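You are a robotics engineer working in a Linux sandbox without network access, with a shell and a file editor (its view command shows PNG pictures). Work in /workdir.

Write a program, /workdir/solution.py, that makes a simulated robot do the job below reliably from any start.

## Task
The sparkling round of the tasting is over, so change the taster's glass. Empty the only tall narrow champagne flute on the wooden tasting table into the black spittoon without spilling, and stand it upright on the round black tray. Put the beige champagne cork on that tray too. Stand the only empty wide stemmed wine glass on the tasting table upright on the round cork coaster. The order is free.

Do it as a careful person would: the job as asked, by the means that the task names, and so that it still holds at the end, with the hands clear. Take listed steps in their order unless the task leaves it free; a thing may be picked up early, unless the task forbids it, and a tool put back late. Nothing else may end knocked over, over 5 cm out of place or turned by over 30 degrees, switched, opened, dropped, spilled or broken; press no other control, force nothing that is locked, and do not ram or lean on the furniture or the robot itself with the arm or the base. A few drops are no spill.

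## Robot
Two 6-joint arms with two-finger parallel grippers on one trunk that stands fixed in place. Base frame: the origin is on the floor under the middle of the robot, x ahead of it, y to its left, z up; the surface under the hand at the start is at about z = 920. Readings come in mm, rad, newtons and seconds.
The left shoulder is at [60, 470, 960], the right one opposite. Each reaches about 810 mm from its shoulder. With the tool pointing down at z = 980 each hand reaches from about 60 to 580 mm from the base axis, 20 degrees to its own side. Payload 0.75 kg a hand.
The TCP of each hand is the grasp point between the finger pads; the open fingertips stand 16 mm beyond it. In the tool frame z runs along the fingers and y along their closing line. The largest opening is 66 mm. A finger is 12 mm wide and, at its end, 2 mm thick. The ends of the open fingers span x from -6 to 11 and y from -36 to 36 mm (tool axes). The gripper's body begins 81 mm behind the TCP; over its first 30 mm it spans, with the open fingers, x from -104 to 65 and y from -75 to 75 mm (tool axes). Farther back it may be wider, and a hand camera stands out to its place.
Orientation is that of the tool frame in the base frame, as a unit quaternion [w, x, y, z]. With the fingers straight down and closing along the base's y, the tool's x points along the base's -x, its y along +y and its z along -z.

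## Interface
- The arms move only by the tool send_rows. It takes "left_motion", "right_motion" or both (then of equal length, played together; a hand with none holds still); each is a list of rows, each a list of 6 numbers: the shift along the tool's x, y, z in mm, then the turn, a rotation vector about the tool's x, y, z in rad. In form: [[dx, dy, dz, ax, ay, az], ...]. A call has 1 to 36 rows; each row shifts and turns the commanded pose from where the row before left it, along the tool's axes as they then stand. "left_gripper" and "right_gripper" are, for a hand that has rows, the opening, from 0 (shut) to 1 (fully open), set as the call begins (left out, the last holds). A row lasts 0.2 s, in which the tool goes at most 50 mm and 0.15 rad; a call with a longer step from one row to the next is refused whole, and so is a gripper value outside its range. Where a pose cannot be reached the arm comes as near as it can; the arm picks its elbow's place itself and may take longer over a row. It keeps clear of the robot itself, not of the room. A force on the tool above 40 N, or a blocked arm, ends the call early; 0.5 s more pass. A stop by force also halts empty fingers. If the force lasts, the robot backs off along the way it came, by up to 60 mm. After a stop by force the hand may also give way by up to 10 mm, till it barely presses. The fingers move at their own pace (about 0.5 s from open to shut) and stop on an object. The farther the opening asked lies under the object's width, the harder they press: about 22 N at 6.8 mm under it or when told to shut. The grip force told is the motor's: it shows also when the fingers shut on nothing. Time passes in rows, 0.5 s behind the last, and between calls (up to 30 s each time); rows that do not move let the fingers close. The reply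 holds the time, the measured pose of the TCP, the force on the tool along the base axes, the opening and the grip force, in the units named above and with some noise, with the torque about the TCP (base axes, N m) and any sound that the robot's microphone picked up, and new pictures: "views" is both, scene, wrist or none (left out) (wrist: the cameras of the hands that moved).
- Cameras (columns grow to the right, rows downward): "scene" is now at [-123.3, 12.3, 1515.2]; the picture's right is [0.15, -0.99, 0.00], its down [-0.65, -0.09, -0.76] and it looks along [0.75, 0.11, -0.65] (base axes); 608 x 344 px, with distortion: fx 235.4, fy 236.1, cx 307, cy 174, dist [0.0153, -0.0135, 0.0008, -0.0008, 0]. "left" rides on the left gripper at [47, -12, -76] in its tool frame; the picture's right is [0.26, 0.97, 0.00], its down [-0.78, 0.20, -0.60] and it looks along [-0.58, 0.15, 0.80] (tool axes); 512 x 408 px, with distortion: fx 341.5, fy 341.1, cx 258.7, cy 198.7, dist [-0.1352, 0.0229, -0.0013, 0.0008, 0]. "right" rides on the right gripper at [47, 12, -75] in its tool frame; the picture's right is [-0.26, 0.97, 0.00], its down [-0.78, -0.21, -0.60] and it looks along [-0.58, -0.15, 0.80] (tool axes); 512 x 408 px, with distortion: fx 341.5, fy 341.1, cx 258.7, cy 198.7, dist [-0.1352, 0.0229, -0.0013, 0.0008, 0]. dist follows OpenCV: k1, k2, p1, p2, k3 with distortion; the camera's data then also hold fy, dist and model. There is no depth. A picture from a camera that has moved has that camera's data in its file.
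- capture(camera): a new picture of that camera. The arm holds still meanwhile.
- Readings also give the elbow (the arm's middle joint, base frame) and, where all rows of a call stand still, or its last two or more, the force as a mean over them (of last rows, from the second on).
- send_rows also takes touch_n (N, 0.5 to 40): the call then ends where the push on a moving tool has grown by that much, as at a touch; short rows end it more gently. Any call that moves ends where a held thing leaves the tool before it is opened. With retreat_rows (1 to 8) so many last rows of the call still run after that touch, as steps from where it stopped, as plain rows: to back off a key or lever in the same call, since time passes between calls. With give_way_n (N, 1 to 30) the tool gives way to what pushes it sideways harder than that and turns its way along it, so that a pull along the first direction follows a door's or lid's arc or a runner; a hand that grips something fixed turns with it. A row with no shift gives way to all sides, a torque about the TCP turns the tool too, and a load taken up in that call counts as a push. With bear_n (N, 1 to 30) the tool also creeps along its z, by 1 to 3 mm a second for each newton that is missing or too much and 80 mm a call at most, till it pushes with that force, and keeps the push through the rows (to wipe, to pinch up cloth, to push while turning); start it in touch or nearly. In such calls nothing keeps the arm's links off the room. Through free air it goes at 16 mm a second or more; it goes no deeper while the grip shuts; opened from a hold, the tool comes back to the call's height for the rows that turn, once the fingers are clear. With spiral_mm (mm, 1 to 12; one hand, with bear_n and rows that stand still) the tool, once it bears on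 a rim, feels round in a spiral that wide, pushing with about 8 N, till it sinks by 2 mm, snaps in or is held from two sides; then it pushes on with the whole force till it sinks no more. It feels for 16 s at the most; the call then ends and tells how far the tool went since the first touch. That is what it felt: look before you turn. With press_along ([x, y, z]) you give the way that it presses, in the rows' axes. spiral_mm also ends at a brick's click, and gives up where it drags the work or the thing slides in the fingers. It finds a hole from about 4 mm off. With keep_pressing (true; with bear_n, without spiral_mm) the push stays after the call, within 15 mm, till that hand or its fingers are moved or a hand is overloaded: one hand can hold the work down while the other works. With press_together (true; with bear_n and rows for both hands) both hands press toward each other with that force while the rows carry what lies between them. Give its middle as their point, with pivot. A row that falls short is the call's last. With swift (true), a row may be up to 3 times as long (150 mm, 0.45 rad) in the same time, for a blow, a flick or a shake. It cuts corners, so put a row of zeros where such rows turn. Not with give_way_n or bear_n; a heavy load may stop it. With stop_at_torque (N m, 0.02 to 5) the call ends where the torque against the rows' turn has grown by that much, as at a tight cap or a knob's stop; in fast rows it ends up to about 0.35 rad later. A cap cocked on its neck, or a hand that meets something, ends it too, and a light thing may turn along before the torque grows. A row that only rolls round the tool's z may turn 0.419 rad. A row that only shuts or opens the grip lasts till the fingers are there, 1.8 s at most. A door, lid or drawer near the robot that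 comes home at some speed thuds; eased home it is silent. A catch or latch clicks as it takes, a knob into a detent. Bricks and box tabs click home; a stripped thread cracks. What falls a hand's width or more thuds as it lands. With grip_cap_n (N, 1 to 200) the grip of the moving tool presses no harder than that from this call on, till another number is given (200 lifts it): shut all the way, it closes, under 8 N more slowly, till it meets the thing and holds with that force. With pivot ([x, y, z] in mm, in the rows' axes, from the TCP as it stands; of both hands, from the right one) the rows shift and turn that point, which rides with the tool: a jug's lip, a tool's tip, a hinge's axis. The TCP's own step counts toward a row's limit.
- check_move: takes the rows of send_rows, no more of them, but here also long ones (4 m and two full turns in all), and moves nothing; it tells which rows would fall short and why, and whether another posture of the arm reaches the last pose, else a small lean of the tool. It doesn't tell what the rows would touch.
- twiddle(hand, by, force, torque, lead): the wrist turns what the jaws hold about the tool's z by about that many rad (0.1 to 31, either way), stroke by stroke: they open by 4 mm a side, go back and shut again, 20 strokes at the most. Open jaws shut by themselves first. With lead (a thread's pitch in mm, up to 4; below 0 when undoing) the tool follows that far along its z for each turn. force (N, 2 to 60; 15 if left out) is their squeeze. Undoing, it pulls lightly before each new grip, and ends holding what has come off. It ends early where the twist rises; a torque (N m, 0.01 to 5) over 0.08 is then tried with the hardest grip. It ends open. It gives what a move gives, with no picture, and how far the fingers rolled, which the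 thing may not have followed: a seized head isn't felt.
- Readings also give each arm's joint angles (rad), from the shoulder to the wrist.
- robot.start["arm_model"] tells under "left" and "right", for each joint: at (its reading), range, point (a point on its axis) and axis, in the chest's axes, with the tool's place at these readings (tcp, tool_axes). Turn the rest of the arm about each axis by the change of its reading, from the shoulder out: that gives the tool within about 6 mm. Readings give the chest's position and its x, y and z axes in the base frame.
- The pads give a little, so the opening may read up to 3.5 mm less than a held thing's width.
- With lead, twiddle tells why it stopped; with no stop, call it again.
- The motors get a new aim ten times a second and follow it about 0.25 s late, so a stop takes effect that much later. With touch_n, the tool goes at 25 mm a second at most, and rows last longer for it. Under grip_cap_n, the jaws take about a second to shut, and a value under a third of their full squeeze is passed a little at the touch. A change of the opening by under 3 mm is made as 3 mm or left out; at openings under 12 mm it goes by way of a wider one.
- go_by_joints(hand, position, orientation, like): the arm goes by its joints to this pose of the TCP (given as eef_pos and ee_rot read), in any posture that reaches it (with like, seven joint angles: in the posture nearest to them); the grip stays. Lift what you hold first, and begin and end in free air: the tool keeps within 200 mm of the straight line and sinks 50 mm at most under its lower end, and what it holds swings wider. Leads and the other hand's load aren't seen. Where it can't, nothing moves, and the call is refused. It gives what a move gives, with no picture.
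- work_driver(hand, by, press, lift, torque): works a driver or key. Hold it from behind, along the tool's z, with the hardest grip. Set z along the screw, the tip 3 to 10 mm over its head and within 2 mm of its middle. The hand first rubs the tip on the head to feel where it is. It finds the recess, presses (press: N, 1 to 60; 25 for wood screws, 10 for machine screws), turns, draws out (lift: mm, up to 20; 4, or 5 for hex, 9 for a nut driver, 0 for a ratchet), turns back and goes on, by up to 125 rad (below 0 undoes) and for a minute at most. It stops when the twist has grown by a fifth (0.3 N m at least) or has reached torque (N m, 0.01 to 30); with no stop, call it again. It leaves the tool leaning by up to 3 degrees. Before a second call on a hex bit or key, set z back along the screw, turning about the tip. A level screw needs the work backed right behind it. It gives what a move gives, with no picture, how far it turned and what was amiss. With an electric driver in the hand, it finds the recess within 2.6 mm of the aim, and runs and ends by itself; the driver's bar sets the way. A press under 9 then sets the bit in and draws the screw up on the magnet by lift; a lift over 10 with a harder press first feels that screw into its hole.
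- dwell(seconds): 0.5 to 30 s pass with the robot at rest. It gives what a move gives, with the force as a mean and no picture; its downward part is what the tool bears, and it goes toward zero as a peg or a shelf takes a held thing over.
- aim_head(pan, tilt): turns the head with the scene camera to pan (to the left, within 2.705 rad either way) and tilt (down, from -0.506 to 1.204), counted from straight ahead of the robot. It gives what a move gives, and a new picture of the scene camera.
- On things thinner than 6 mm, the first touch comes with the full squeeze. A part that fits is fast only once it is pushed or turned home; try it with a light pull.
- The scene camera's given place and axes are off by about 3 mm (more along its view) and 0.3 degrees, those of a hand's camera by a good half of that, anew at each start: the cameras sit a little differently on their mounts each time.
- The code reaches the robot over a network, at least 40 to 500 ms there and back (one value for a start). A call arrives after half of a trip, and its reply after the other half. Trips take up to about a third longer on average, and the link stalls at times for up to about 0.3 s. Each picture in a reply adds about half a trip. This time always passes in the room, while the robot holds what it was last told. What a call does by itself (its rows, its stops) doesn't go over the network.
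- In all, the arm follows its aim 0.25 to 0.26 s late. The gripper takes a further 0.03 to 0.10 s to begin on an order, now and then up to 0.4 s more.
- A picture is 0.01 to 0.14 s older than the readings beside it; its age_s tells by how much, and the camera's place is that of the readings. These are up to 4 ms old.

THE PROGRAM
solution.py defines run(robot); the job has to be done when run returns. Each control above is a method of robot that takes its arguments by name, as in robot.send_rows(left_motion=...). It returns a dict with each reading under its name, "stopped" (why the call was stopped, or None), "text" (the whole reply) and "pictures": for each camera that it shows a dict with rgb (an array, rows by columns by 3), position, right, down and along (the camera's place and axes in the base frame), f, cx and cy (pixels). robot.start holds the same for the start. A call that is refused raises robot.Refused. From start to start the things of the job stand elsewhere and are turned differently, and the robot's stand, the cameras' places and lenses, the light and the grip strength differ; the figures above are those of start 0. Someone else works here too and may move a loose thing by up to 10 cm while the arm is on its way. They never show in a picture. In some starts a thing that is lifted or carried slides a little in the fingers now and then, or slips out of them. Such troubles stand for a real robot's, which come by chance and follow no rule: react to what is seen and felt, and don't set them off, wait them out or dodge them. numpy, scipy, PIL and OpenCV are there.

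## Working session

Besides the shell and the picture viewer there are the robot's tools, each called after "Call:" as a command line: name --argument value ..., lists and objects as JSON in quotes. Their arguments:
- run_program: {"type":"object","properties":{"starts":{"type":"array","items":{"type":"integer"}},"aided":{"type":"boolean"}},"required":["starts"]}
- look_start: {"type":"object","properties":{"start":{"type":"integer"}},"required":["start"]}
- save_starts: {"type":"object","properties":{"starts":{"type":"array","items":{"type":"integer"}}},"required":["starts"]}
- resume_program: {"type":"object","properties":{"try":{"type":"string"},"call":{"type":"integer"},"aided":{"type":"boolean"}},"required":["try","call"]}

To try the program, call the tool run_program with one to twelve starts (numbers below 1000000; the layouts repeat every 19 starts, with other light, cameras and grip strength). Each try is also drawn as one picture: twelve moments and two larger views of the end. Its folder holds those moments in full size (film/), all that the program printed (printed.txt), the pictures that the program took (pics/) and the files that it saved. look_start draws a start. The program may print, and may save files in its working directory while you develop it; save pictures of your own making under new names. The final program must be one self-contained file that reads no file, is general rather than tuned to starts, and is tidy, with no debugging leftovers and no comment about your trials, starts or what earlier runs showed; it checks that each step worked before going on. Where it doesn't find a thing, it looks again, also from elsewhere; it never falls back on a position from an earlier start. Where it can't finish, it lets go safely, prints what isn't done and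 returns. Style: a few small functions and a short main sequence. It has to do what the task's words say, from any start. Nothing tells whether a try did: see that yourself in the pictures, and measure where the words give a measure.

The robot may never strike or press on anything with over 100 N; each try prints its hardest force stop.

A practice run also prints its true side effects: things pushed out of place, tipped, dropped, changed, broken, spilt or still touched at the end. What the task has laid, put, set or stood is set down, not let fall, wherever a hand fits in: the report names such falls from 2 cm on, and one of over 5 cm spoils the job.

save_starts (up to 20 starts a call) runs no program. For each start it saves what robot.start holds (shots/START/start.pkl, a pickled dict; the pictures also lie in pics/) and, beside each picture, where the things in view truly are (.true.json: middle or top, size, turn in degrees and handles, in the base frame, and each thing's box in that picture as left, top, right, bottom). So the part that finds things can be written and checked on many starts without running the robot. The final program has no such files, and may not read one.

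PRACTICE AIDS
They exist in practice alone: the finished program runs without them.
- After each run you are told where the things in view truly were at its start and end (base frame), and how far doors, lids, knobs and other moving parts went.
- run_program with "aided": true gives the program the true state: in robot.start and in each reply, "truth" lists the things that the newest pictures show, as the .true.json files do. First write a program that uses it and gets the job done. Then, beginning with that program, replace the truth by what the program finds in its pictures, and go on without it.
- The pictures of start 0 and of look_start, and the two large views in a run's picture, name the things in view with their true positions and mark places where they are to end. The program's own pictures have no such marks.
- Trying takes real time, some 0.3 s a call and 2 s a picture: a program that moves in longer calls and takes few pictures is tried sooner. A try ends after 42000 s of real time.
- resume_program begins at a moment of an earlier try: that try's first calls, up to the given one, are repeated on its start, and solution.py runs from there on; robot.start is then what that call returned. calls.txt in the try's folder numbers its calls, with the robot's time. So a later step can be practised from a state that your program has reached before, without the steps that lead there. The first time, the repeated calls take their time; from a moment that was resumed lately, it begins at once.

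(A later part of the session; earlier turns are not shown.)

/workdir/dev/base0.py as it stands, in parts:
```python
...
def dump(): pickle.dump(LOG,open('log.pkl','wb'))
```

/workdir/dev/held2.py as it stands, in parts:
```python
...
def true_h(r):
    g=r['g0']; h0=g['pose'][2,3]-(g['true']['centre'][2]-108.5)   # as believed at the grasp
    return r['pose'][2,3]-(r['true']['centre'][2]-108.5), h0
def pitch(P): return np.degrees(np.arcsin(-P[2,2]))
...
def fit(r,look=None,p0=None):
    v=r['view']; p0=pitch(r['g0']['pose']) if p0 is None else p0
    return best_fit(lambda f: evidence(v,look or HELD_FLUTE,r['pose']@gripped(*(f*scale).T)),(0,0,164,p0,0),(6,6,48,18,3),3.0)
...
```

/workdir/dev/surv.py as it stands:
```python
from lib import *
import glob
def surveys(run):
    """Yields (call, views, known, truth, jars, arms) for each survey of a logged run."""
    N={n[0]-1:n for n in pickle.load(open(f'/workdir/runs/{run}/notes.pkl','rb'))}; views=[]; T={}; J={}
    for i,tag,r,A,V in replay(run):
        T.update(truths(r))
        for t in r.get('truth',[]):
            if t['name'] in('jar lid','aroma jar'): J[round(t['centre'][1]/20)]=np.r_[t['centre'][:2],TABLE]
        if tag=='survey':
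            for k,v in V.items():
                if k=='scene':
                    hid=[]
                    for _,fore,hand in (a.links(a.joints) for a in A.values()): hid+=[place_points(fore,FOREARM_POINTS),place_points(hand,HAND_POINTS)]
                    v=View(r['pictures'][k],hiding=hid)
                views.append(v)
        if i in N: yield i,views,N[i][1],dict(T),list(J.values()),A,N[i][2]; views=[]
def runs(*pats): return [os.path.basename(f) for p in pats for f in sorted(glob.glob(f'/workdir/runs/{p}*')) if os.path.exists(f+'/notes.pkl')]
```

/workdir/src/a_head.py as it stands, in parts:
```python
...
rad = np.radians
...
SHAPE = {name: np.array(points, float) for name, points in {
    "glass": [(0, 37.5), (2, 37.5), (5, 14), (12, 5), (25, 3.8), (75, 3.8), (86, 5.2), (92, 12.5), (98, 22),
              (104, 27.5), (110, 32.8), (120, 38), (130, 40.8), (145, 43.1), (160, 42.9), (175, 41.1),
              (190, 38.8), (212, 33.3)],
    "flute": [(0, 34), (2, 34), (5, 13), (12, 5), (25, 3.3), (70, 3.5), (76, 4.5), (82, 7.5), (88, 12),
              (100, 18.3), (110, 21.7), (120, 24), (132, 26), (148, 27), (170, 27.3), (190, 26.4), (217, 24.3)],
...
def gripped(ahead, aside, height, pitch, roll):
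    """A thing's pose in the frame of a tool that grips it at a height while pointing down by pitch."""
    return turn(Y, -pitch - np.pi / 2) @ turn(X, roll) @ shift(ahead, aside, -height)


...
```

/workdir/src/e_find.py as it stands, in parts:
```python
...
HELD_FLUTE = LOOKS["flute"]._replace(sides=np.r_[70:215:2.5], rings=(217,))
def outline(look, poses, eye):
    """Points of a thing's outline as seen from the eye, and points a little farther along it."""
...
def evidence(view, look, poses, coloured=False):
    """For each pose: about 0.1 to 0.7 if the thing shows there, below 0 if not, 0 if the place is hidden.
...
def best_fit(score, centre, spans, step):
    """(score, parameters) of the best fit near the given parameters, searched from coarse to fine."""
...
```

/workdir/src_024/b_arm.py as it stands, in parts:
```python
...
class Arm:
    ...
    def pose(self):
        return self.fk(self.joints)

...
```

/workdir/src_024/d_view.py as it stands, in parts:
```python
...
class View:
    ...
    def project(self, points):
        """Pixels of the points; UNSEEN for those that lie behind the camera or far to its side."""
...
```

```bash
cd /workdir; cat dev/held.py dev/held2.py; cat dev/lib.py; cat dev/tap.py; ls runs | tail -5; nproc
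```

```text
from surv import *
out=[]
for run in runs(*sys.argv[2:]):
    TT={}; g0=None
    for i,tag,r,A,V in replay(run):
        TT.update(truths(r))
        if tag.endswith('fetch/grip') and 'flute' in tag and 'toppled' not in tag:
            h=[k for k in A if 2<A[k].width<62]
            if h: g0=dict(pose=A[h[0]].pose,true=dict(TT['flute']),w=A[h[0]].width)
        elif 'toppled' in tag or 'survey' in tag: g0=None
        if 'flute' in tag and tag.endswith('check_hold') and V and g0 and 'flute' in truths(r):
            v=list(V.values())[0]; a=v.arm
            if not a.holds: continue
            import copy; v.arm=copy.copy(a); v.arm.robot=None
            out.append(dict(run=run,i=i,tag=tag,view=v,pose=a.pose,w=a.width,true=TT['flute'],g0=g0))
pickle.dump(out,open(sys.argv[1],'wb')); print(len(out))
from lib import *
R=pickle.load(open('/tmp/h1.pkl','rb'))+pickle.load(open('/tmp/h2.pkl','rb'))
def true_h(r):
    g=r['g0']; h0=g['pose'][2,3]-(g['true']['centre'][2]-108.5)   # as believed at the grasp
    return r['pose'][2,3]-(r['true']['centre'][2]-108.5), h0
def pitch(P): return np.degrees(np.arcsin(-P[2,2]))
scale=np.array([1,0.5,1,rad(1),rad(0.5)])
def fit(r,look=None,p0=None):
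    v=r['view']; p0=pitch(r['g0']['pose']) if p0 is None else p0
    return best_fit(lambda f: evidence(v,look or HELD_FLUTE,r['pose']@gripped(*(f*scale).T)),(0,0,164,p0,0),(6,6,48,18,3),3.0)
if __name__=='__main__':
  np.set_printoptions(precision=1,suppress=True,linewidth=200)
  for r in R:
    s,f=fit(r); h,h0=true_h(r); r['fit']=f
    print(r['run'][:3],r['run'][9:],r['i'],r['tag'][:10],f"h {h:.0f}/{h0:.0f} w {r['w']} p {pitch(r['pose']):.0f}/{pitch(r['g0']['pose']):.0f} t{r['true']['tilt']} | {s:.2f}",f[[0,2,3]])
import sys,time,pickle; sys.path.insert(0,'/workdir/dev')
import common as C
from mont import mont
import os
exec(''.join(open(f'/workdir/src/{f}.py').read() for f in ('a_head','b_arm','c_plan','d_view','e_find','f_jobs') if os.path.exists(f'/workdir/src/{f}.py')))
class Fake: pass
def log(run):
    import glob
    return pickle.load(open(sorted(glob.glob(f'/workdir/runs/{run}*/log.pkl'),key=len)[0],'rb'))
def arms_of(start):
    r=Fake(); r.start=start; return {h:Arm(r,h) for h in('left','right')}
def read_pose(r,h):
    p,R=C.pose(r,h); T=np.eye(4); T[:3,:3]=R; T[:3,3]=p; return T
KEY={'champagne flute':'flute','spittoon':'spittoon','round tray':'tray','champagne cork':'cork','white wine glass':'glass','coaster':'coaster'}
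def truths(r): return {KEY[t['name']]:t for t in r.get('truth',[]) if t['name'] in KEY}
def foot(t): return np.r_[t['centre'][:2],t['foot_top_z'][0]]
def shot(i): 
    import json
    s=pickle.load(open(f'/workdir/shots/{i}/start.pkl','rb')); import glob
    T=json.load(open(glob.glob(f'/workdir/shots/{i}/pics/*scene.true.json')[0]))
    T=T if isinstance(T,list) else [v for v in T.values() if isinstance(v,list)][0]
    return s,{KEY[t['name']]:t for t in T if t['name'] in KEY},T
def draw(view,name,pose,half=60,s=4,im=None):
    a,b=outline(LOOKS[name],pose[None],view.pose[:3,3]); px=view.project((a+b)[0]/2); c=(px.max(0)+px.min(0))/2
    M=np.array([[s,0,s*(half-c[0])],[0,s,s*(half-c[1])]],float)
    im=cv2.warpAffine((255*(view.rgb[:,:,::-1]/255.)**.7).astype(np.uint8),M,(2*half*s,2*half*s),flags=cv2.INTER_CUBIC)
    for p in px@M[:,:2].T+M[:,2]: cv2.circle(im,tuple(np.round(p).astype(int)),1,(0,255,0),-1)
    return im
def replay(run,upto=10**9):
    """Yields (i,tag,reply,arms,views) with the arms calibrated as in the run."""
    L=log(run); A=arms_of(L[0][3]); cal={h:[] for h in A}
    for i,(tag,name,kw,r) in enumerate(L[:upto+1]):
        V={}
        for a in A.values(): a.read(r)
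        for k,p in r.get('pictures',{}).items():
            V[k]=View(p,A.get(k))
            if k in A and tag=='calibrate':
                cal[k].append(V[k])
                if len(cal[k])==len(FACING_ROOM): calibrate(A[k],cal[k]); A[k].cal=cal[k]
        yield i,tag,r,A,V


import pickle, sys, time
np.set_printoptions(precision=0, suppress=True, linewidth=200)
KEY={'champagne flute':'flute','spittoon':'spittoon','round tray':'tray','champagne cork':'cork','white wine glass':'glass','coaster':'coaster'}
LOG=[]; TRUTH={}; NOTES=[]
def where():
    f=sys._getframe(2); names=[]; thing=''
    while f:
        n=f.f_code.co_name
        if n in('survey','fetch','lift','carry','check_hold','still_there','pour','set_down','withdraw','put_back','lower','grip','park'): names.append(n)
        if 'way' in f.f_locals and n=='do_job': thing=f.f_locals['way'].name
        f=f.f_back
    return (thing+' '+'/'.join(names[::-1])).strip() or 'calibrate'
class Tap:
    def __init__(s,robot): s.robot=robot; s.start=robot.start; s.Refused=robot.Refused; s.note('start','start',{},robot.start)
    def note(s,tag,name,kw,r):
        for t in r.get('truth',[]):
            if t['name'] in KEY:
                n=KEY[t['name']]
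                if n in TRUTH and n not in tag and 'survey' not in tag and np.linalg.norm(np.subtract(t['centre'],TRUTH[n]['centre']))>8: print('EVENT',len(LOG),tag,n,TRUTH[n]['centre'],t['centre'],t['tilt'])
                TRUTH[n]=t
        LOG.append((tag,name,kw,r))
    def __getattr__(s,name):
        def f(**kw):
            r=getattr(s.robot,name)(**kw); s.note(where(),name,kw,r); return r
        return f
def _wrap(name,after):
    inner=globals()[name]
    def outer(*a):
        out=inner(*a); after(out,*a); return out
    globals()[name]=outer
def _survey(w,arms,known):
    w=w[0]
    NOTES.append((len(LOG),dict(known),dict(w)))
    o=f"S{len(LOG)} j{len(w['jar'])}"
    for n,p in w.items():
        t=TRUTH.get(n.split()[-1])
        if n in TOPPLED: o+=f" {n}{(p@[0,0,106,1])[:3]} h{np.degrees(np.arctan2(p[1,2],p[0,2])):.0f} true {t['centre']}"
        elif n!='jar' and t and (apart(p,np.array(t['centre']))>5 or t['tilt']>8): o+=f" {n}{(p-t['centre'])[:2]}"+(f"t{t['tilt']}" if t['tilt']>8 else '')
    print(o,*unseen(w),'todo',*unfinished(w))
def _hold(d,way):
    t=TRUTH.get(way.name.split()[-1]); M=way.arm.pose
    if t:
        e=(M@way.grip@[0,0,SHAPE[way.name][-1,0]/2,1])[:3]-t['centre']
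        if np.abs(e).max()>6 or t['tilt']>4 or d>8: print('  H',len(LOG),way.name,way.arm.name[0],e,'t',t['tilt'],'w',way.arm.width,'d',round(d))
def _there(ok,arms,way,world,name):
    if not ok: print('  MOVED',len(LOG),name,world[name][:2],TRUTH[name]['centre'])
_wrap('still_there',_there); _wrap('survey',_survey); _wrap('check_hold',_hold)
_run=run
def run(robot):
    try: _run(Tap(robot))
    finally: pickle.dump(LOG,open('log.pkl','wb')); pickle.dump(NOTES,open('notes.pkl','wb')); print('calls',len(LOG),'cpu',round(time.process_time()))
028_start221
029_start13
029_start18
029_start204
029_start207
2
```

```bash
cd /workdir/dev; ls -la /tmp/h1.pkl /tmp/h2.pkl; time python3 held2.py
```

```text
-rw-r--r-- 1 agent agent 198174081 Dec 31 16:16 /tmp/h1.pkl
-rw-r--r-- 1 agent agent 124715768 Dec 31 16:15 /tmp/h2.pkl
017 0 57 full flute h 129/130 w 52.4 p 11/10 t1 | 0.22 [ -0.8 125.4   7. ]
017 0 59 full flute h 127/130 w 52.4 p 7/10 t4 | 0.26 [ -3.4 123.5   6.2]
017 0 72 flute carr h 129/130 w 52.2 p 7/10 t4 | 0.21 [ -3.4 123.9   6.6]
017 102 56 full flute h 134/134 w 53.9 p 3/2 t1 | 0.25 [ -1.9 126.1  -0.7]
017 102 58 full flute h 134/134 w 53.9 p -1/2 t3 | 0.24 [ -0.4 129.1   0.8]
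017 102 71 flute carr h 133/134 w 53.0 p 3/2 t0 | 0.23 [ -5.2 126.9  -0.3]
017 108 122 full flute h 133/133 w 53.6 p 3/1 t1 | 0.30 [  0.  126.9  -1.8]
017 108 125 full flute h 133/133 w 53.6 p -2/1 t4 | 0.32 [ -0.4 126.5  -1.8]
017 108 141 flute carr h 133/133 w 53.4 p -2/1 t4 | 0.27 [ -0.4 125.8  -2.2]
018 1 56 full flute h 128/128 w 52.7 p 3/2 t1 | 0.25 [ -0.4 125.    0.7]
018 1 58 full flute h 129/128 w 52.7 p 3/2 t0 | 0.24 [ -1.5 125.8  -0.4]
018 1 69 flute carr h 113/128 w 45.6 p 0/2 t2 | 0.20 [ -6.  113.4  -0. ]
018 10 76 full flute h 128/129 w 52.5 p 2/2 t0 | 0.22 [ -1.5 124.6  -1.2]
018 10 80 full flute h 128/129 w 52.5 p -2/2 t4 | 0.20 [ -1.1 123.5  -0.9]
018 10 95 flute carr h 129/129 w 52.5 p 1/2 t1 | 0.20 [ -1.5 125.8  -0.9]
018 15 55 full flute h 129/127 w 52.6 p 3/3 t1 | 0.21 [ -0.8 125.8   1.1]
018 15 57 full flute h 127/127 w 52.6 p 1/3 t1 | 0.26 [ -1.5 123.9  -0. ]
018 15 72 flute carr h 126/127 w 52.6 p 1/3 t2 | 0.23 [ -5.2 123.1  -2.3]
018 17 55 full flute h 129/129 w 52.9 p 11/10 t1 | 0.25 [ -2.6 125.    7.3]
018 17 57 full flute h 129/129 w 52.9 p 7/10 t3 | 0.27 [ -1.9 126.5   8. ]
018 17 70 flute carr h 128/129 w 52.7 p 8/10 t2 | 0.23 [ -4.5 124.6   5. ]
018 2 114 full flute h 129/129 w 51.9 p 3/2 t1 | 0.25 [ -1.9 124.2  -1.3]
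018 2 118 full flute h 130/129 w 51.9 p 1/2 t1 | 0.25 [ -0.8 124.6   1.3]
018 2 131 flute carr h 130/129 w 51.7 p 1/2 t1 | 0.22 [ -4.5 124.2  -2.5]
018 3 179 full flute h 126/125 w 52.1 p 4/2 t1 | 0.31 [ -2.2 125.   -0.8]
018 3 182 full flute h 126/125 w 52.1 p -2/2 t4 | 0.29 [ -3.4 122.4  -1.9]
018 3 195 flute carr h 125/125 w 51.9 p -0/2 t3 | 0.26 [ -3.8 122.   -1.5]
018 4 54 full flute h 124/125 w 52.4 p 2/2 t0 | 0.24 [ -1.5 124.6  -1.4]
018 4 58 full flute h 126/125 w 52.4 p -1/2 t4 | 0.24 [  0.4 125.8   0.9]
018 4 72 flute carr h 124/125 w 52.0 p 1/2 t1 | 0.24 [ -2.6 123.5  -1.4]
019 6 61 full flute h 124/124 w 51.9 p 3/2 t1 | 0.28 [ -2.6 126.1  -1.4]
019 6 64 full flute h 124/124 w 51.9 p -1/2 t3 | 0.29 [ -2.2 122.4  -2.2]
019 6 83 flute carr h 116/124 w 48.0 p -2/2 t4 | 0.23 [ -3.8 118.2  -0.7]
019 8 58 full flute h 151/123 w 53.1 p 2/2 t15 | 0.20 [ -8.2 152.4  14.7]
019 8 61 full flute h 151/123 w 53.1 p 15/2 t3 | 0.17 [ -8.2 152.4  15.1]
019 8 116 flute lift h 130/130 w 54.4 p 10/10 t2 | 0.22 [ -1.1 129.5   6.9]
019 8 120 flute carr h 129/130 w 54.4 p 7/10 t3 | 0.25 [ -1.9 126.9   6.9]
019 9 60 full flute h 122/122 w 52.0 p 3/2 t1 | 0.26 [ -1.1 124.2  -2. ]
019 9 63 full flute h 123/122 w 52.0 p -2/2 t4 | 0.25 [ -1.1 124.2  -1.6]
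019 9 79 flute carr h 114/122 w 49.0 p -2/2 t6 | 0.18 [ -3.4 118.2  -2. ]
021 10 60 full flute h 129/128 w 52.9 p 3/2 t1 | 0.22 [ -3.8 120.9  -2.3]
021 10 64 full flute h 129/128 w 52.9 p -2/2 t5 | 0.21 [ -1.1 126.1   0.7]
021 10 81 flute carr h 129/128 w 52.5 p 1/2 t2 | 0.21 [ -3.8 126.9  -1.5]
021 11 187 full flute h 128/128 w 53.4 p 3/2 t1 | 0.29 [ -1.9 125.4  -0.9]
021 11 190 full flute h 128/128 w 53.4 p -2/2 t4 | 0.29 [ -2.2 126.1  -0.9]
021 11 207 flute carr h 129/128 w 53.0 p -1/2 t3 | 0.25 [ -1.1 125.8  -0.5]
021 2 128 full flute h 129/128 w 52.6 p 3/2 t1 | 0.25 [  0.  125.8  -0.1]
021 2 132 full flute h 130/128 w 52.6 p -0/2 t3 | 0.25 [ -0.4 126.1   1.1]
021 2 150 flute carr h 130/128 w 52.4 p 1/2 t1 | 0.23 [ -4.1 125.   -2.3]
021 5 129 full flute h 131/132 w 53.6 p 3/2 t2 | 0.24 [ -2.6 125.   -0.8]
021 5 131 full flute h 132/132 w 53.6 p -2/2 t4 | 0.23 [ -4.1 124.6  -1.6]
021 5 147 flute carr h 129/132 w 52.0 p -1/2 t3 | 0.24 [ -4.9 123.5  -1.6]
021 7 60 full flute h 129/129 w 52.6 p 3/2 t2 | 0.28 [ -1.5 126.9   0.3]
021 7 63 full flute h 130/129 w 52.6 p -0/2 t2 | 0.25 [ -1.9 127.6  -0.1]
021 7 78 flute carr h 129/129 w 52.5 p -0/2 t2 | 0.25 [ -4.5 126.5  -2.7]
021 8 62 full flute h 122/121 w 52.8 p 2/2 t0 | 0.27 [  0.4 126.5  -0.5]
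021 8 65 full flute h 121/121 w 52.8 p -2/2 t4 | 0.29 [ -1.9 124.2  -1.7]
021 8 82 flute carr h 113/121 w 48.6 p -2/2 t5 | 0.25 [ -0.4 116.4   1. ]
022 12 111 full flute h 130/129 w 53.0 p 3/2 t1 | 0.25 [ -0.8 127.2   1.4]
022 12 113 full flute h 130/129 w 53.0 p 1/2 t1 | 0.27 [ -3.4 127.2  -1.2]
022 12 126 flute carr h 126/129 w 51.5 p -1/2 t3 | 0.26 [ -6.4 123.5  -2.3]
022 13 164 full flute h 126/126 w 51.2 p 3/2 t2 | 0.31 [  0.  125.   -1.2]
022 13 167 full flute h 126/126 w 51.2 p -1/2 t4 | 0.33 [ -0.8 121.6  -1.9]
022 13 183 flute carr h 124/126 w 49.5 p -3/2 t6 | 0.29 [ -2.6 119.8  -2.7]
022 14 60 full flute h 128/127 w 52.5 p 3/2 t1 | 0.24 [ -2.2 126.1   0.2]
022 14 63 full flute h 122/127 w 50.0 p 0/2 t1 | 0.27 [ -0.8 120.9   0.5]
022 14 80 flute carr h 120/127 w 49.7 p 1/2 t1 | 0.24 [ -4.1 120.5  -1.3]
022 16 64 full flute h 129/129 w 51.8 p 2/2 t1 | 0.21 [ -1.1 124.2  -1.7]
022 16 68 full flute h 130/129 w 51.8 p -2/2 t4 | 0.20 [ -1.5 124.2  -1. ]
022 16 88 flute carr h 130/129 w 51.8 p -1/2 t3 | 0.20 [ -3.8 123.5  -1.7]
023 1 61 full flute h 129/129 w 52.7 p 3/2 t1 | 0.25 [ -3.  127.2  -0.6]
023 1 63 full flute h 129/129 w 52.7 p 0/2 t2 | 0.24 [ -3.8 126.1  -0.9]
023 1 69 full flute h 129/129 w 52.7 p -1/2 t3 | 0.21 [ -2.2 126.5  -1.3]
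023 1 85 flute carr h 127/129 w 51.3 p -1/2 t4 | 0.24 [ -6.4 125.   -1.7]
023 18 60 full flute h 157/135 w 52.4 p 2/2 t2 | 0.24 [ -3.  146.8   0. ]
023 18 63 full flute h 156/135 w 52.4 p 1/2 t3 | 0.23 [ -3.8 146.8  -0.3]
023 18 82 flute carr h 156/135 w 52.2 p 0/2 t3 | 0.18 [ -3.8 149.4   1.2]
023 3 251 full flute h 126/126 w 52.4 p 2/2 t0 | 0.32 [ -1.9 125.4  -1.7]
023 3 253 full flute h 127/126 w 52.4 p -2/2 t4 | 0.30 [ -1.1 125.8  -0.9]
023 3 261 full flute h 126/126 w 52.4 p -1/2 t4 | 0.31 [ -1.5 125.   -1.3]
023 3 277 flute carr h 125/126 w 52.2 p -1/2 t3 | 0.25 [  0.8 123.5  -0.2]
023 4 58 full flute h 130/130 w 54.0 p 2/2 t0 | 0.22 [ -2.6 129.1  -2.2]
023 4 60 full flute h 130/130 w 54.0 p -2/2 t4 | 0.25 [ -0.4 127.2   0.4]
023 4 114 full flute h 134/134 w 52.2 p 2/2 t3 | 0.19 [ -8.6 135.5   0.9]
023 4 118 full flute h 135/134 w 52.2 p 1/2 t2 | 0.23 [ -8.6 131.4  -0.6]
023 4 135 flute carr h 133/134 w 52.0 p -1/2 t3 | 0.20 [ -8.6 135.1   1.3]
025 207 63 full flute h 134/132 w 52.9 p 3/2 t1 | 0.19 [ -6.4 129.9  -0.5]
025 207 67 full flute h 133/132 w 52.9 p -1/2 t4 | 0.13 [ -8.2 128.8  -4.3]
025 207 85 flute carr h 136/132 w 51.5 p -5/2 t8 | 0.12 [ -6.4 140.8   8.5]
025 207 87 flute carr h 135/132 w 51.5 p 6/2 t2 | 0.13 [ -8.2 134.4   1.3]
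026 1 61 full flute h 129/128 w 53.0 p 3/2 t2 | 0.24 [ -1.1 126.1  -0.4]
026 1 63 full flute h 130/128 w 53.0 p -0/2 t2 | 0.22 [ -1.9 126.1  -2.6]
026 1 76 flute carr h 123/128 w 49.6 p -3/2 t4 | 0.25 [ -5.6 122.4  -1.5]
026 13 125 full flute h 134/125 w 54.1 p 3/2 t16 | 0.24 [ -2.2 132.5  16.2]
026 13 128 full flute h 136/125 w 54.1 p 16/2 t4 | 0.22 [ -3.  133.2  14.7]
026 13 183 full flute h 120/122 w 49.2 p 3/2 t1 | 0.32 [ -1.9 119.   -0.2]
026 13 185 full flute h 121/122 w 49.2 p -0/2 t4 | 0.31 [ -2.2 116.8  -0.9]
026 13 202 flute carr h 121/122 w 48.8 p -1/2 t4 | 0.28 [ -3.  118.6  -1.3]
026 6 58 full flute h 122/122 w 51.0 p 3/2 t1 | 0.26 [ -0.8 124.2  -0.3]
026 6 61 full flute h 121/122 w 51.0 p -0/2 t2 | 0.28 [ -1.5 120.9  -1.8]
026 6 75 flute carr h 120/122 w 50.4 p -2/2 t2 | 0.27 [ -0.8 119.   -3.3]
026 6 121 full flute h 128/127 w 52.4 p 2/2 t0 | 0.28 [ -3.4 127.6  -1.2]
026 6 123 full flute h 127/127 w 52.4 p -1/2 t3 | 0.29 [ -2.6 128.   -0.5]
026 6 139 flute carr h 121/127 w 49.9 p -1/2 t4 | 0.20 [ -3.  123.5   0.7]
026 7 60 full flute h 128/128 w 52.6 p 3/2 t1 | 0.26 [ -1.1 125.    0.1]
026 7 62 full flute h 130/128 w 52.6 p -0/2 t2 | 0.26 [ -1.1 125.   -0.3]
026 7 75 flute carr h 121/128 w 49.0 p -1/2 t3 | 0.23 [ -5.6 118.2  -2.5]
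026 7 84 flute put_ h 150/128 w 48.6 p -3/2 t37 | 0.06 [  6.  153.9  17.3]
026 7 208 flute lift h 134/129 w 54.9 p 11/10 t2 | 0.25 [  4.9 134.8  10.4]
026 7 212 flute carr h 134/129 w 54.1 p 11/10 t2 | 0.22 [ -3.4 127.2   6.3]
026 7 214 flute carr h 135/129 w 54.1 p 6/10 t6 | 0.23 [  7.9 113.4   0.3]
029 13 59 full flute h 133/133 w 53.5 p 2/2 t1 | 0.25 [  0.  130.6   0.4]
029 13 61 full flute h 130/133 w 51.8 p 0/2 t3 | 0.32 [ -6.4 124.2  -1.5]
029 13 78 flute carr h 124/133 w 48.8 p -1/2 t3 | 0.27 [ -6.  120.5  -0.8]
029 18 61 full flute h 136/135 w 53.6 p 2/2 t1 | 0.24 [ -1.5 126.1  -2.1]
029 18 63 full flute h 136/135 w 53.6 p -2/2 t4 | 0.29 [  0.  127.6  -1. ]
029 18 79 flute carr h 134/135 w 52.6 p -1/2 t3 | 0.22 [ -3.  125.8  -4.3]
029 204 60 full flute h 126/126 w 51.7 p 3/2 t1 | 0.24 [ -0.8 121.2  -0.6]
029 204 62 full flute h 125/126 w 51.7 p -1/2 t3 | 0.22 [ -1.1 125.4  -0.6]
029 204 75 flute carr h 124/126 w 50.8 p -1/2 t3 | 0.22 [ -3.  125.4  -1.3]
029 207 128 full flute h 155/131 w 54.0 p 2/2 t1 | 0.13 [  8.6 135.1 -11.7]
029 207 131 full flute h 151/131 w 54.0 p -11/2 t13 | 0.13 [  7.9 141.9 -13.6]
real	2m52.527s
user	2m54.492s
sys	0m7.737s
```

```bash
cd /workdir/dev; cat > held3.py <<'E'
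from held2 import *
np.set_printoptions(precision=1,suppress=True,linewidth=200)
sel=[r for r in R if r['run'].endswith('207') or (r['run'].startswith('026') and r['i']==214)]
ims=[]
for r in sel:
    v=r['view']; p0=pitch(r['g0']['pose'])
    s,f=fit(r)
    s2,f2=best_fit(lambda f: evidence(v,HELD_FLUTE,r['pose']@gripped(*(f*scale).T))-1*(f[:,0]>2)-1*(f[:,3]<p0-7),(-3,0,164,p0+6,0),(6,6,48,12,3),3.0)
    print(r['run'],r['i'],round(s,3),f,round(s2,3),f2,true_h(r))
    im=(255*(v.rgb[:,:,::-1]/255.)**.7).astype(np.uint8).copy()
    for ff,c in ((f,(0,0,255)),(f2,(0,255,0))):
        a,b=outline(HELD_FLUTE,(r['pose']@gripped(*(ff*scale)))[None],v.pose[:3,3]); px=v.project((a+b)[0]/2)
        for p in px[::2]: cv2.circle(im,tuple(np.round(p).astype(int)),1,c,-1)
    ims.append(im)
while len(ims)%3: ims.append(ims[0]*0)
cv2.imwrite('/workdir/v/a.png',np.vstack([np.hstack(ims[i:i+3]) for i in range(0,len(ims),3)]))
E
python3 held3.py
```

```text
025_start207 63 0.19 [ -6.4  -3.4 129.9  -0.5  -0.4] 0.19 [ -6.4  -3.4 129.9  -0.5  -0.4] (np.float64(133.7148829179771), np.float64(132.4877429643841))
025_start207 67 0.129 [ -8.2  -2.2 128.8  -4.3   0.4] 0.129 [ -8.2  -2.2 128.8  -4.3   0.4] (np.float64(132.9079896494618), np.float64(132.4877429643841))
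025_start207 85 0.119 [ -6.4  -4.1 140.8   8.5  -3.4] 0.137 [-10.5  -2.6 133.6   3.2  -2.2] (np.float64(135.9332920277377), np.float64(132.4877429643841))
025_start207 87 0.13 [ -8.2  -3.8 134.4   1.3   0.8] 0.152 [-11.6  -3.  134.    2.5  -1.9] (np.float64(135.02212493276352), np.float64(132.4877429643841))
026_start7 214 0.226 [  7.9   6.4 113.4   0.3  -3.8] 0.192 [ -2.2   2.2 127.6   4.4  -2.2] (np.float64(134.5653829304224), np.float64(129.14040484157385))
029_start207 128 0.125 [  8.6  -1.1 135.1 -11.7  -2.2] 0.072 [ -6.    7.1 166.2  -3.8  -1.1] (np.float64(155.29628753349766), np.float64(130.56116003318994))
029_start207 131 0.129 [  7.9  -2.2 141.9 -13.6  -3.8] 0.061 [  1.5   3.4 174.1  -4.6   3.4] (np.float64(150.75442003501803), np.float64(130.56116003318994))
```

View /workdir/v/a.png

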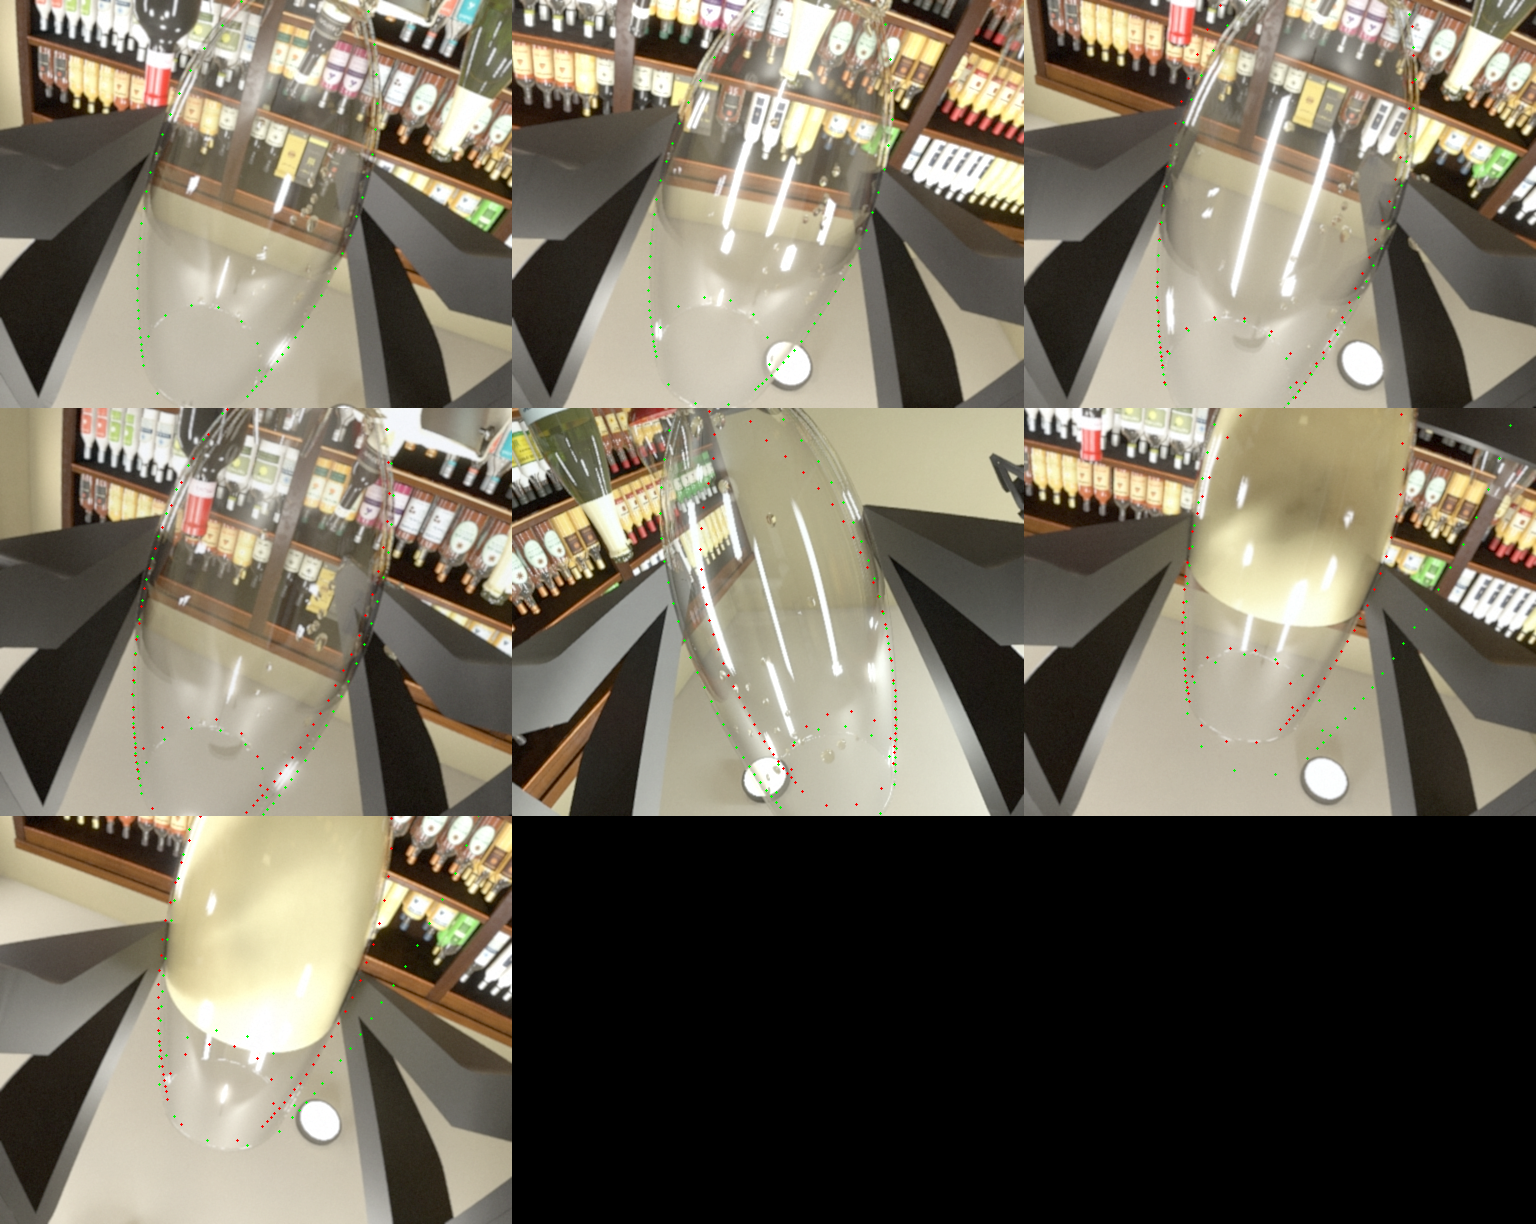

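```bash
cd /workdir/dev; cat > held4.py <<'E'
from held2 import *
np.set_printoptions(precision=1,suppress=True,linewidth=200)
def rel(P,t):
    d=np.array(t['centre'])-P[:3,3]; f=P[:3,2]*[1,1,0]; f/=np.linalg.norm(f); return np.array([d@f,d@P[:3,1],d[2]])
sel=[r for r in R if r['run'].endswith('207') or (r['run'].startswith('026') and r['i']in(214,212,208,125,128)) or (r['run'][:3] in('019','023') and r['i'] in (58,60,61,114,118))]
ims=[]
for r in sel:
    v=r['view']; p0=pitch(r['g0']['pose'])
    t=time.time()
    s2,f2=best_fit(lambda f: evidence(v,HELD_FLUTE,r['pose']@gripped(*(f*scale).T)),(0,0,164,p0,0),(21,6,48,18,3),3.0)
    print(r['run'],r['i'],round(s2,3),f2,'true',rel(r['pose'],r['true']),'at grasp',rel(r['g0']['pose'],r['g0']['true']),'tilt',r['true']['tilt'],'p',round(pitch(r['pose'])),round(time.time()-t,1))
    im=(255*(v.rgb[:,:,::-1]/255.)**.7).astype(np.uint8).copy()
    for ff,c in ((f2,(0,255,0)),):
        a,b=outline(HELD_FLUTE,(r['pose']@gripped(*(ff*scale)))[None],v.pose[:3,3]); px=v.project((a+b)[0]/2)
        for p in px[::2]: cv2.circle(im,tuple(np.round(p).astype(int)),1,c,-1)
    ims.append(im)
ims=ims[-6:]
cv2.imwrite('/workdir/v/a.png',np.vstack([np.hstack(ims[i:i+3]) for i in range(0,len(ims),3)]))
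E
python3 held4.py
```

```text
019_start6 61 0.281 [ -2.6   3.  126.1  -1.4   0.8] true [  4.5   5.7 -15.6] at grasp [  5.2   5.9 -15.8] tilt 1 p 3 2.9
019_start8 58 0.198 [ -8.2   2.6 152.4  14.7   3. ] true [  6.8   0.6 -42.6] at grasp [  3.8   0.2 -14.7] tilt 15 p 2 2.9
019_start8 61 0.179 [ -9.    3.4 150.1  13.6   4.1] true [ -3.8   0.3 -42.8] at grasp [  3.8   0.2 -14.7] tilt 3 p 15 3.0
019_start9 60 0.26 [ -1.1  -0.8 124.2  -2.    2.6] true [  2.9  -2.6 -13.9] at grasp [  3.6  -3.4 -13.9] tilt 1 p 3 2.9
023_start1 61 0.246 [ -3.   -4.1 127.2  -0.6   0. ] true [ -1.   -3.9 -20.9] at grasp [ -0.6  -4.1 -20.5] tilt 1 p 3 2.8
023_start18 60 0.239 [ -3.    0.  146.8   0.    1.5] true [  5.3  -1.6 -48.2] at grasp [  6.4  -1.  -26.7] tilt 2 p 2 2.9
023_start4 58 0.224 [ -2.6   0.  129.1  -2.2  -3.4] true [  0.5   3.6 -21.2] at grasp [  0.2   3.8 -21.3] tilt 0 p 2 2.8
023_start4 60 0.253 [ -0.4   3.  127.2   0.4   0. ] true [  1.1   3.4 -21.3] at grasp [  0.2   3.8 -21.3] tilt 4 p -2 2.9
023_start4 114 0.206 [-11.6   0.4 132.1  -2.4   1.5] true [ -9.5   4.7 -25.3] at grasp [ -9.5   4.9 -25.1] tilt 3 p 2 2.9
023_start4 118 0.251 [-11.2   1.5 132.5  -2.8   4.5] true [ -9.2   5.5 -26.7] at grasp [ -9.5   4.9 -25.1] tilt 2 p 1 2.9
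025_start207 63 0.19 [ -6.4  -3.4 129.9  -0.5  -0.4] true [  4.1   2.6 -25.2] at grasp [  4.8   4.2 -24. ] tilt 1 p 3 2.9
025_start207 67 0.136 [ -8.6  -2.6 129.1  -4.7  -0.4] true [  6.2   1.1 -24.4] at grasp [  4.8   4.2 -24. ] tilt 4 p -1 3.0
025_start207 85 0.151 [-13.9  -2.6 129.1  -0.5  -2.6] true [  1.2   2.7 -27.4] at grasp [  4.8   4.2 -24. ] tilt 8 p -5 3.0
025_start207 87 0.17 [-13.5  -3.4 132.5  -0.2  -1.9] true [ -3.8   2.7 -26.5] at grasp [  4.8   4.2 -24. ] tilt 2 p 6 2.9
026_start13 125 0.236 [ -2.2  -1.9 132.5  16.2  -2.6] true [ 13.3   6.  -25.8] at grasp [  8.    8.6 -16.7] tilt 16 p 3 2.9
026_start13 128 0.218 [ -3.   -2.2 133.2  14.7  -3. ] true [  8.1   5.2 -27.4] at grasp [  8.    8.6 -16.7] tilt 4 p 16 3.0
026_start7 208 0.255 [  4.9   4.5 134.8  10.4  -0.4] true [  6.5   5.6 -26. ] at grasp [  6.9   7.2 -20.6] tilt 2 p 11 2.9
026_start7 212 0.231 [ 11.2   7.5 133.2  15.6   2.2] true [  4.    6.1 -25.9] at grasp [  6.9   7.2 -20.6] tilt 2 p 11 2.9
026_start7 214 0.231 [ 12.4   6.  122.4   5.1  -4.1] true [  5.5   7.  -26.1] at grasp [  6.9   7.2 -20.6] tilt 6 p 6 2.8
029_start207 128 0.165 [ 14.2  -1.5 152.4   1.4  -4.5] true [ 22.7   2.2 -46.8] at grasp [  8.9   3.4 -22.1] tilt 1 p 2 2.7
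029_start207 131 0.153 [ 12.8  -1.5 150.5  -0.5  -4.9] true [ 32.5   3.3 -42.3] at grasp [  8.9   3.4 -22.1] tilt 13 p -11 2.7
```

View /workdir/v/a.png

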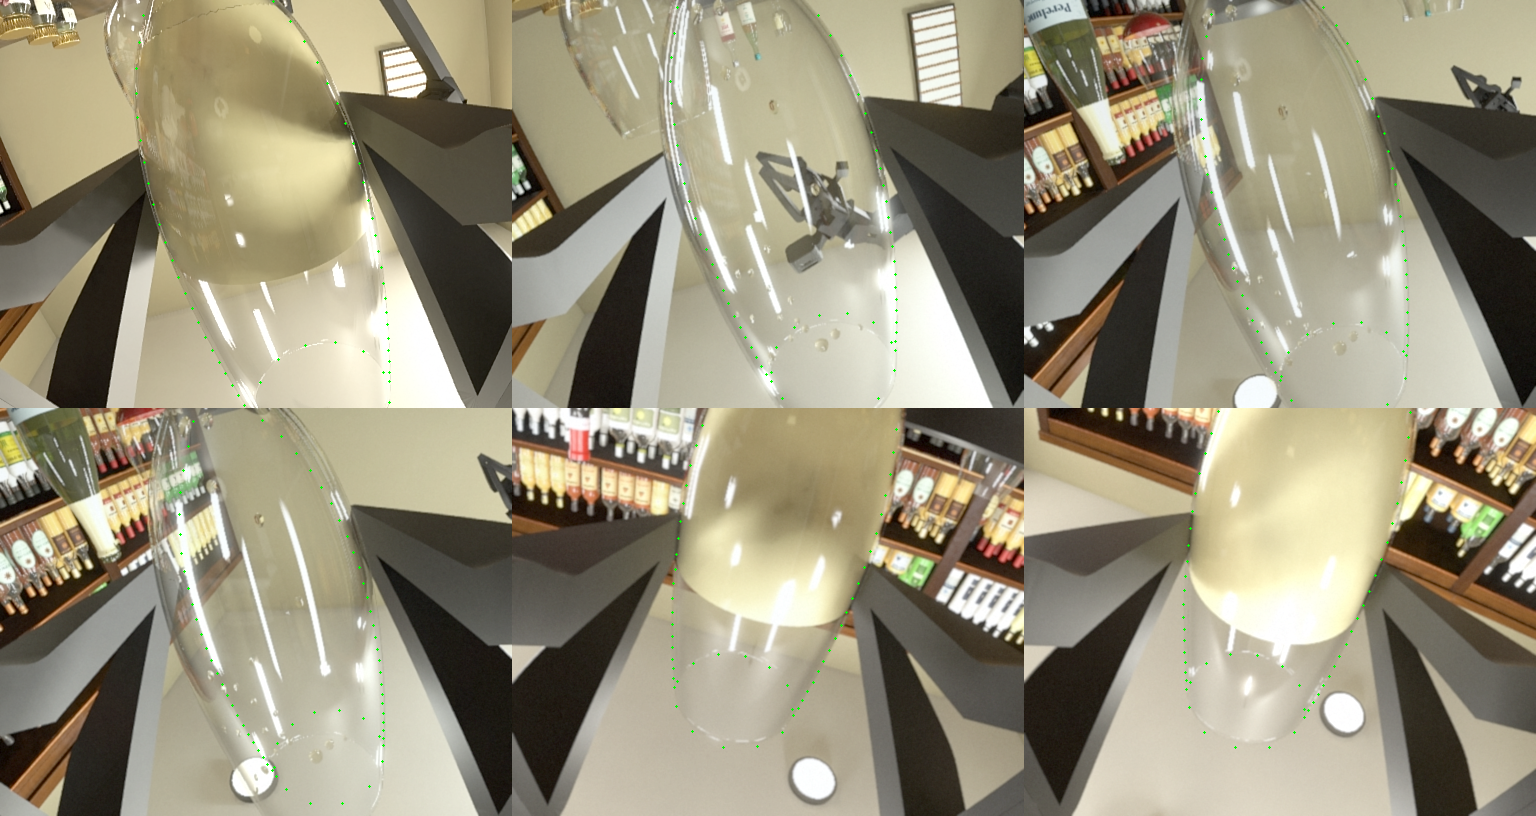

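```bash
cd /workdir/dev; cat > held5.py <<'E'
from held2 import *
np.set_printoptions(precision=1,suppress=True,linewidth=200)
W=float(sys.argv[1]); ASIDE=float(sys.argv[2]); GROW=float(sys.argv[3])
SHAPE['flute']=SHAPE['flute']+[0,GROW]
scale=np.array([1,ASIDE,1,rad(1),rad(0.5)])
def rel(P,t):
    d=np.array(t['centre'])-P[:3,3]; f=P[:3,2]*[1,1,0]; f/=np.linalg.norm(f); return np.array([d@f,d@P[:3,1],d[2]])
key=None; out=[]
for r in R:
    v=r['view']; p0=pitch(r['g0']['pose']); k=(r['run'],tuple(r['g0']['pose'][:3,3]))
    if k!=key: grip=gripped(2,0,128,rad(p0),0); key=k
    def score(f):
        g=gripped(*(f*scale).T)
        return evidence(v,HELD_FLUTE,r['pose']@g)-W*np.linalg.norm((g-grip)[:,:3,3],axis=1)
    s,f=best_fit(score,(0,0,155,p0+3,0),(18,6,39,18,3),3.0)
    new=gripped(*f*scale*(1,0,1,1,0)); d=np.linalg.norm((new-grip)[:3,3])
    if s>0.08: grip=new
    pt=p0+(15 if (r['run'][:3],r['i']) in (('019',58),('019',61),('026',125),('026',128)) and r['run'][9:] in('8','13') else 0)
    out.append((r['run'],r['i'],s,f,f[2]-true_h(r)[0],f[3]-pt,d))
pickle.dump(out,open('/tmp/o_%s.pkl'%'_'.join(sys.argv[1:]),'wb'))
ok=[o for o in out if not (o[0]=='026_start7' and o[1]==84)]
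E=np.array([(o[2],o[3][0],o[4],o[5]) for o in ok]); print(sys.argv[1:],'score',E[:,0].mean().round(3),'mean ahead,h,p',E.mean(0)[1:],'sd',E.std(0)[1:])
for o in out:
    if o[2]<0.15 or abs(o[4]-E[:,2].mean())>6 or abs(o[5]-E[:,3].mean())>3 or o[6]>14: print(' ',o[0],o[1],round(o[2],3),o[3],'eh %.0f ep %.1f d %.0f'%o[4:])
E
export OMP_NUM_THREADS=1; (python3 held5.py 0.001 0.5 0 > /tmp/o1.txt & python3 held5.py 0.001 0.5 0.7 > /tmp/o2.txt; wait); cat /tmp/o1.txt /tmp/o2.txt
```

```text
['0.001', '0.5', '0'] score 0.237 mean ahead,h,p [-2. -3. -3.] sd [4.1 3.5 1.5]
  017_start102 58 0.239 [ -1.5  -2.2 125.   -0.3   0.4] eh -9 ep -2.6 d 1
  018_start1 56 0.249 [  1.5  -2.6 126.1   2.6   1.9] eh -2 ep 0.4 d 2
  019_start8 58 0.178 [ -8.6  -0.8 134.4   9.5  -1.1] eh -17 ep -7.5 d 9
  019_start8 61 0.16 [-10.1   3.  149.4  11.7   3.4] eh -2 ep -5.2 d 16
  019_start9 79 0.174 [ -3.4   0.  118.2  -2.    1.5] eh 4 ep -4.1 d 7
  021_start8 62 0.259 [  2.2   1.9 126.1   1.    0.8] eh 4 ep -1.1 d 3
  021_start8 65 0.28 [ -1.9   1.5 124.2  -1.7  -0.8] eh 4 ep -3.8 d 10
  021_start8 82 0.235 [ -0.4   2.6 116.4   1.    1.5] eh 3 ep -1.1 d 11
  022_start12 126 0.242 [ -6.4  -3.8 123.5  -2.3  -3.4] eh -2 ep -4.1 d 15
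  023_start18 60 0.217 [ -3.    0.  146.8   0.    1.5] eh -10 ep -1.9 d 21
  023_start4 114 0.182 [ -9.4   1.1 133.2   0.6   2.6] eh -1 ep -1.5 d 16
  025_start207 63 0.175 [ -6.4  -3.  129.9  -0.5   0. ] eh -4 ep -3.0 d 15
  025_start207 67 0.124 [ -8.6  -2.6 129.1  -4.7  -0.4] eh -4 ep -7.1 d 12
  025_start207 85 0.145 [-13.9  -2.6 129.1  -0.5  -2.6] eh -7 ep -3.0 d 4
  026_start7 75 0.21 [ -5.6  -2.6 118.2  -2.5  -4.5] eh -2 ep -4.9 d 15
  026_start7 84 0.037 [-19.1  -6.  138.1   4.6   5.2] eh -12 ep 2.2 d 22
  026_start7 214 0.227 [ 12.4   6.  122.4   5.1  -4.1] eh -12 ep -4.9 d 4
  029_start18 79 0.203 [ -3.    1.1 125.8  -4.3   5.6] eh -8 ep -6.0 d 11
  029_start207 128 0.142 [ 15.8  -1.9 136.6  -7.2  -1.1] eh -19 ep -9.4 d 13
  029_start207 131 0.134 [ 15.   -2.6 150.1  -6.1  -1.1] eh -1 ep -8.2 d 13
['0.001', '0.5', '0.7'] score 0.239 mean ahead,h,p [ 0.  -3.7 -2.5] sd [4.  3.2 1.6]
  017_start102 71 0.22 [ -3.4   0.4 123.5  -0.3  -1.9] eh -10 ep -2.6 d 5
  018_start1 69 0.187 [ -4.9  -4.5 113.4  -0.4  -1.9] eh 0 ep -2.6 d 17
  019_start8 58 0.172 [ -7.1  -1.5 133.2   8.7  -1.5] eh -18 ep -8.2 d 8
  019_start8 61 0.168 [ -8.2   3.  144.9  11.4   4.5] eh -6 ep -5.6 d 13
  019_start9 79 0.172 [ -0.4  -0.8 117.5  -0.9   1.5] eh 4 ep -3.0 d 6
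  021_start8 62 0.258 [  3.4   2.6 125.8   0.6   1.9] eh 4 ep -1.5 d 3
  023_start18 60 0.212 [ -0.8  -0.8 146.4   1.2   0.8] eh -10 ep -0.8 d 19
  023_start18 82 0.173 [ -1.5   0.  146.    1.5   0.8] eh -10 ep -0.4 d 1
  023_start4 114 0.188 [ -9.    3.4 131.   -1.3   4.1] eh -3 ep -3.4 d 19
  025_start207 67 0.119 [ -6.4  -1.9 128.   -3.9  -0.4] eh -5 ep -6.4 d 14
  025_start207 85 0.149 [-12.   -1.5 129.9   0.2  -1.9] eh -6 ep -2.2 d 4
  026_start13 125 0.218 [ -4.9  -1.9 126.9   8.7  -1.9] eh -7 ep -8.6 d 7
  026_start13 128 0.199 [ -4.1  -1.5 129.1   8.4   1.1] eh -7 ep -9.0 d 2
  026_start6 75 0.267 [  0.8   1.1 117.5  -3.3   1.1] eh -2 ep -5.6 d 7
  026_start7 84 0.036 [-16.9  -6.  140.4   6.1   4.1] eh -10 ep 3.8 d 24
  029_start207 128 0.144 [ 14.6  -1.1 147.1  -1.2  -4.5] eh -8 ep -3.4 d 20
  029_start207 131 0.146 [ 14.2  -1.1 146.8  -1.6  -5.2] eh -4 ep -3.8 d 1
```

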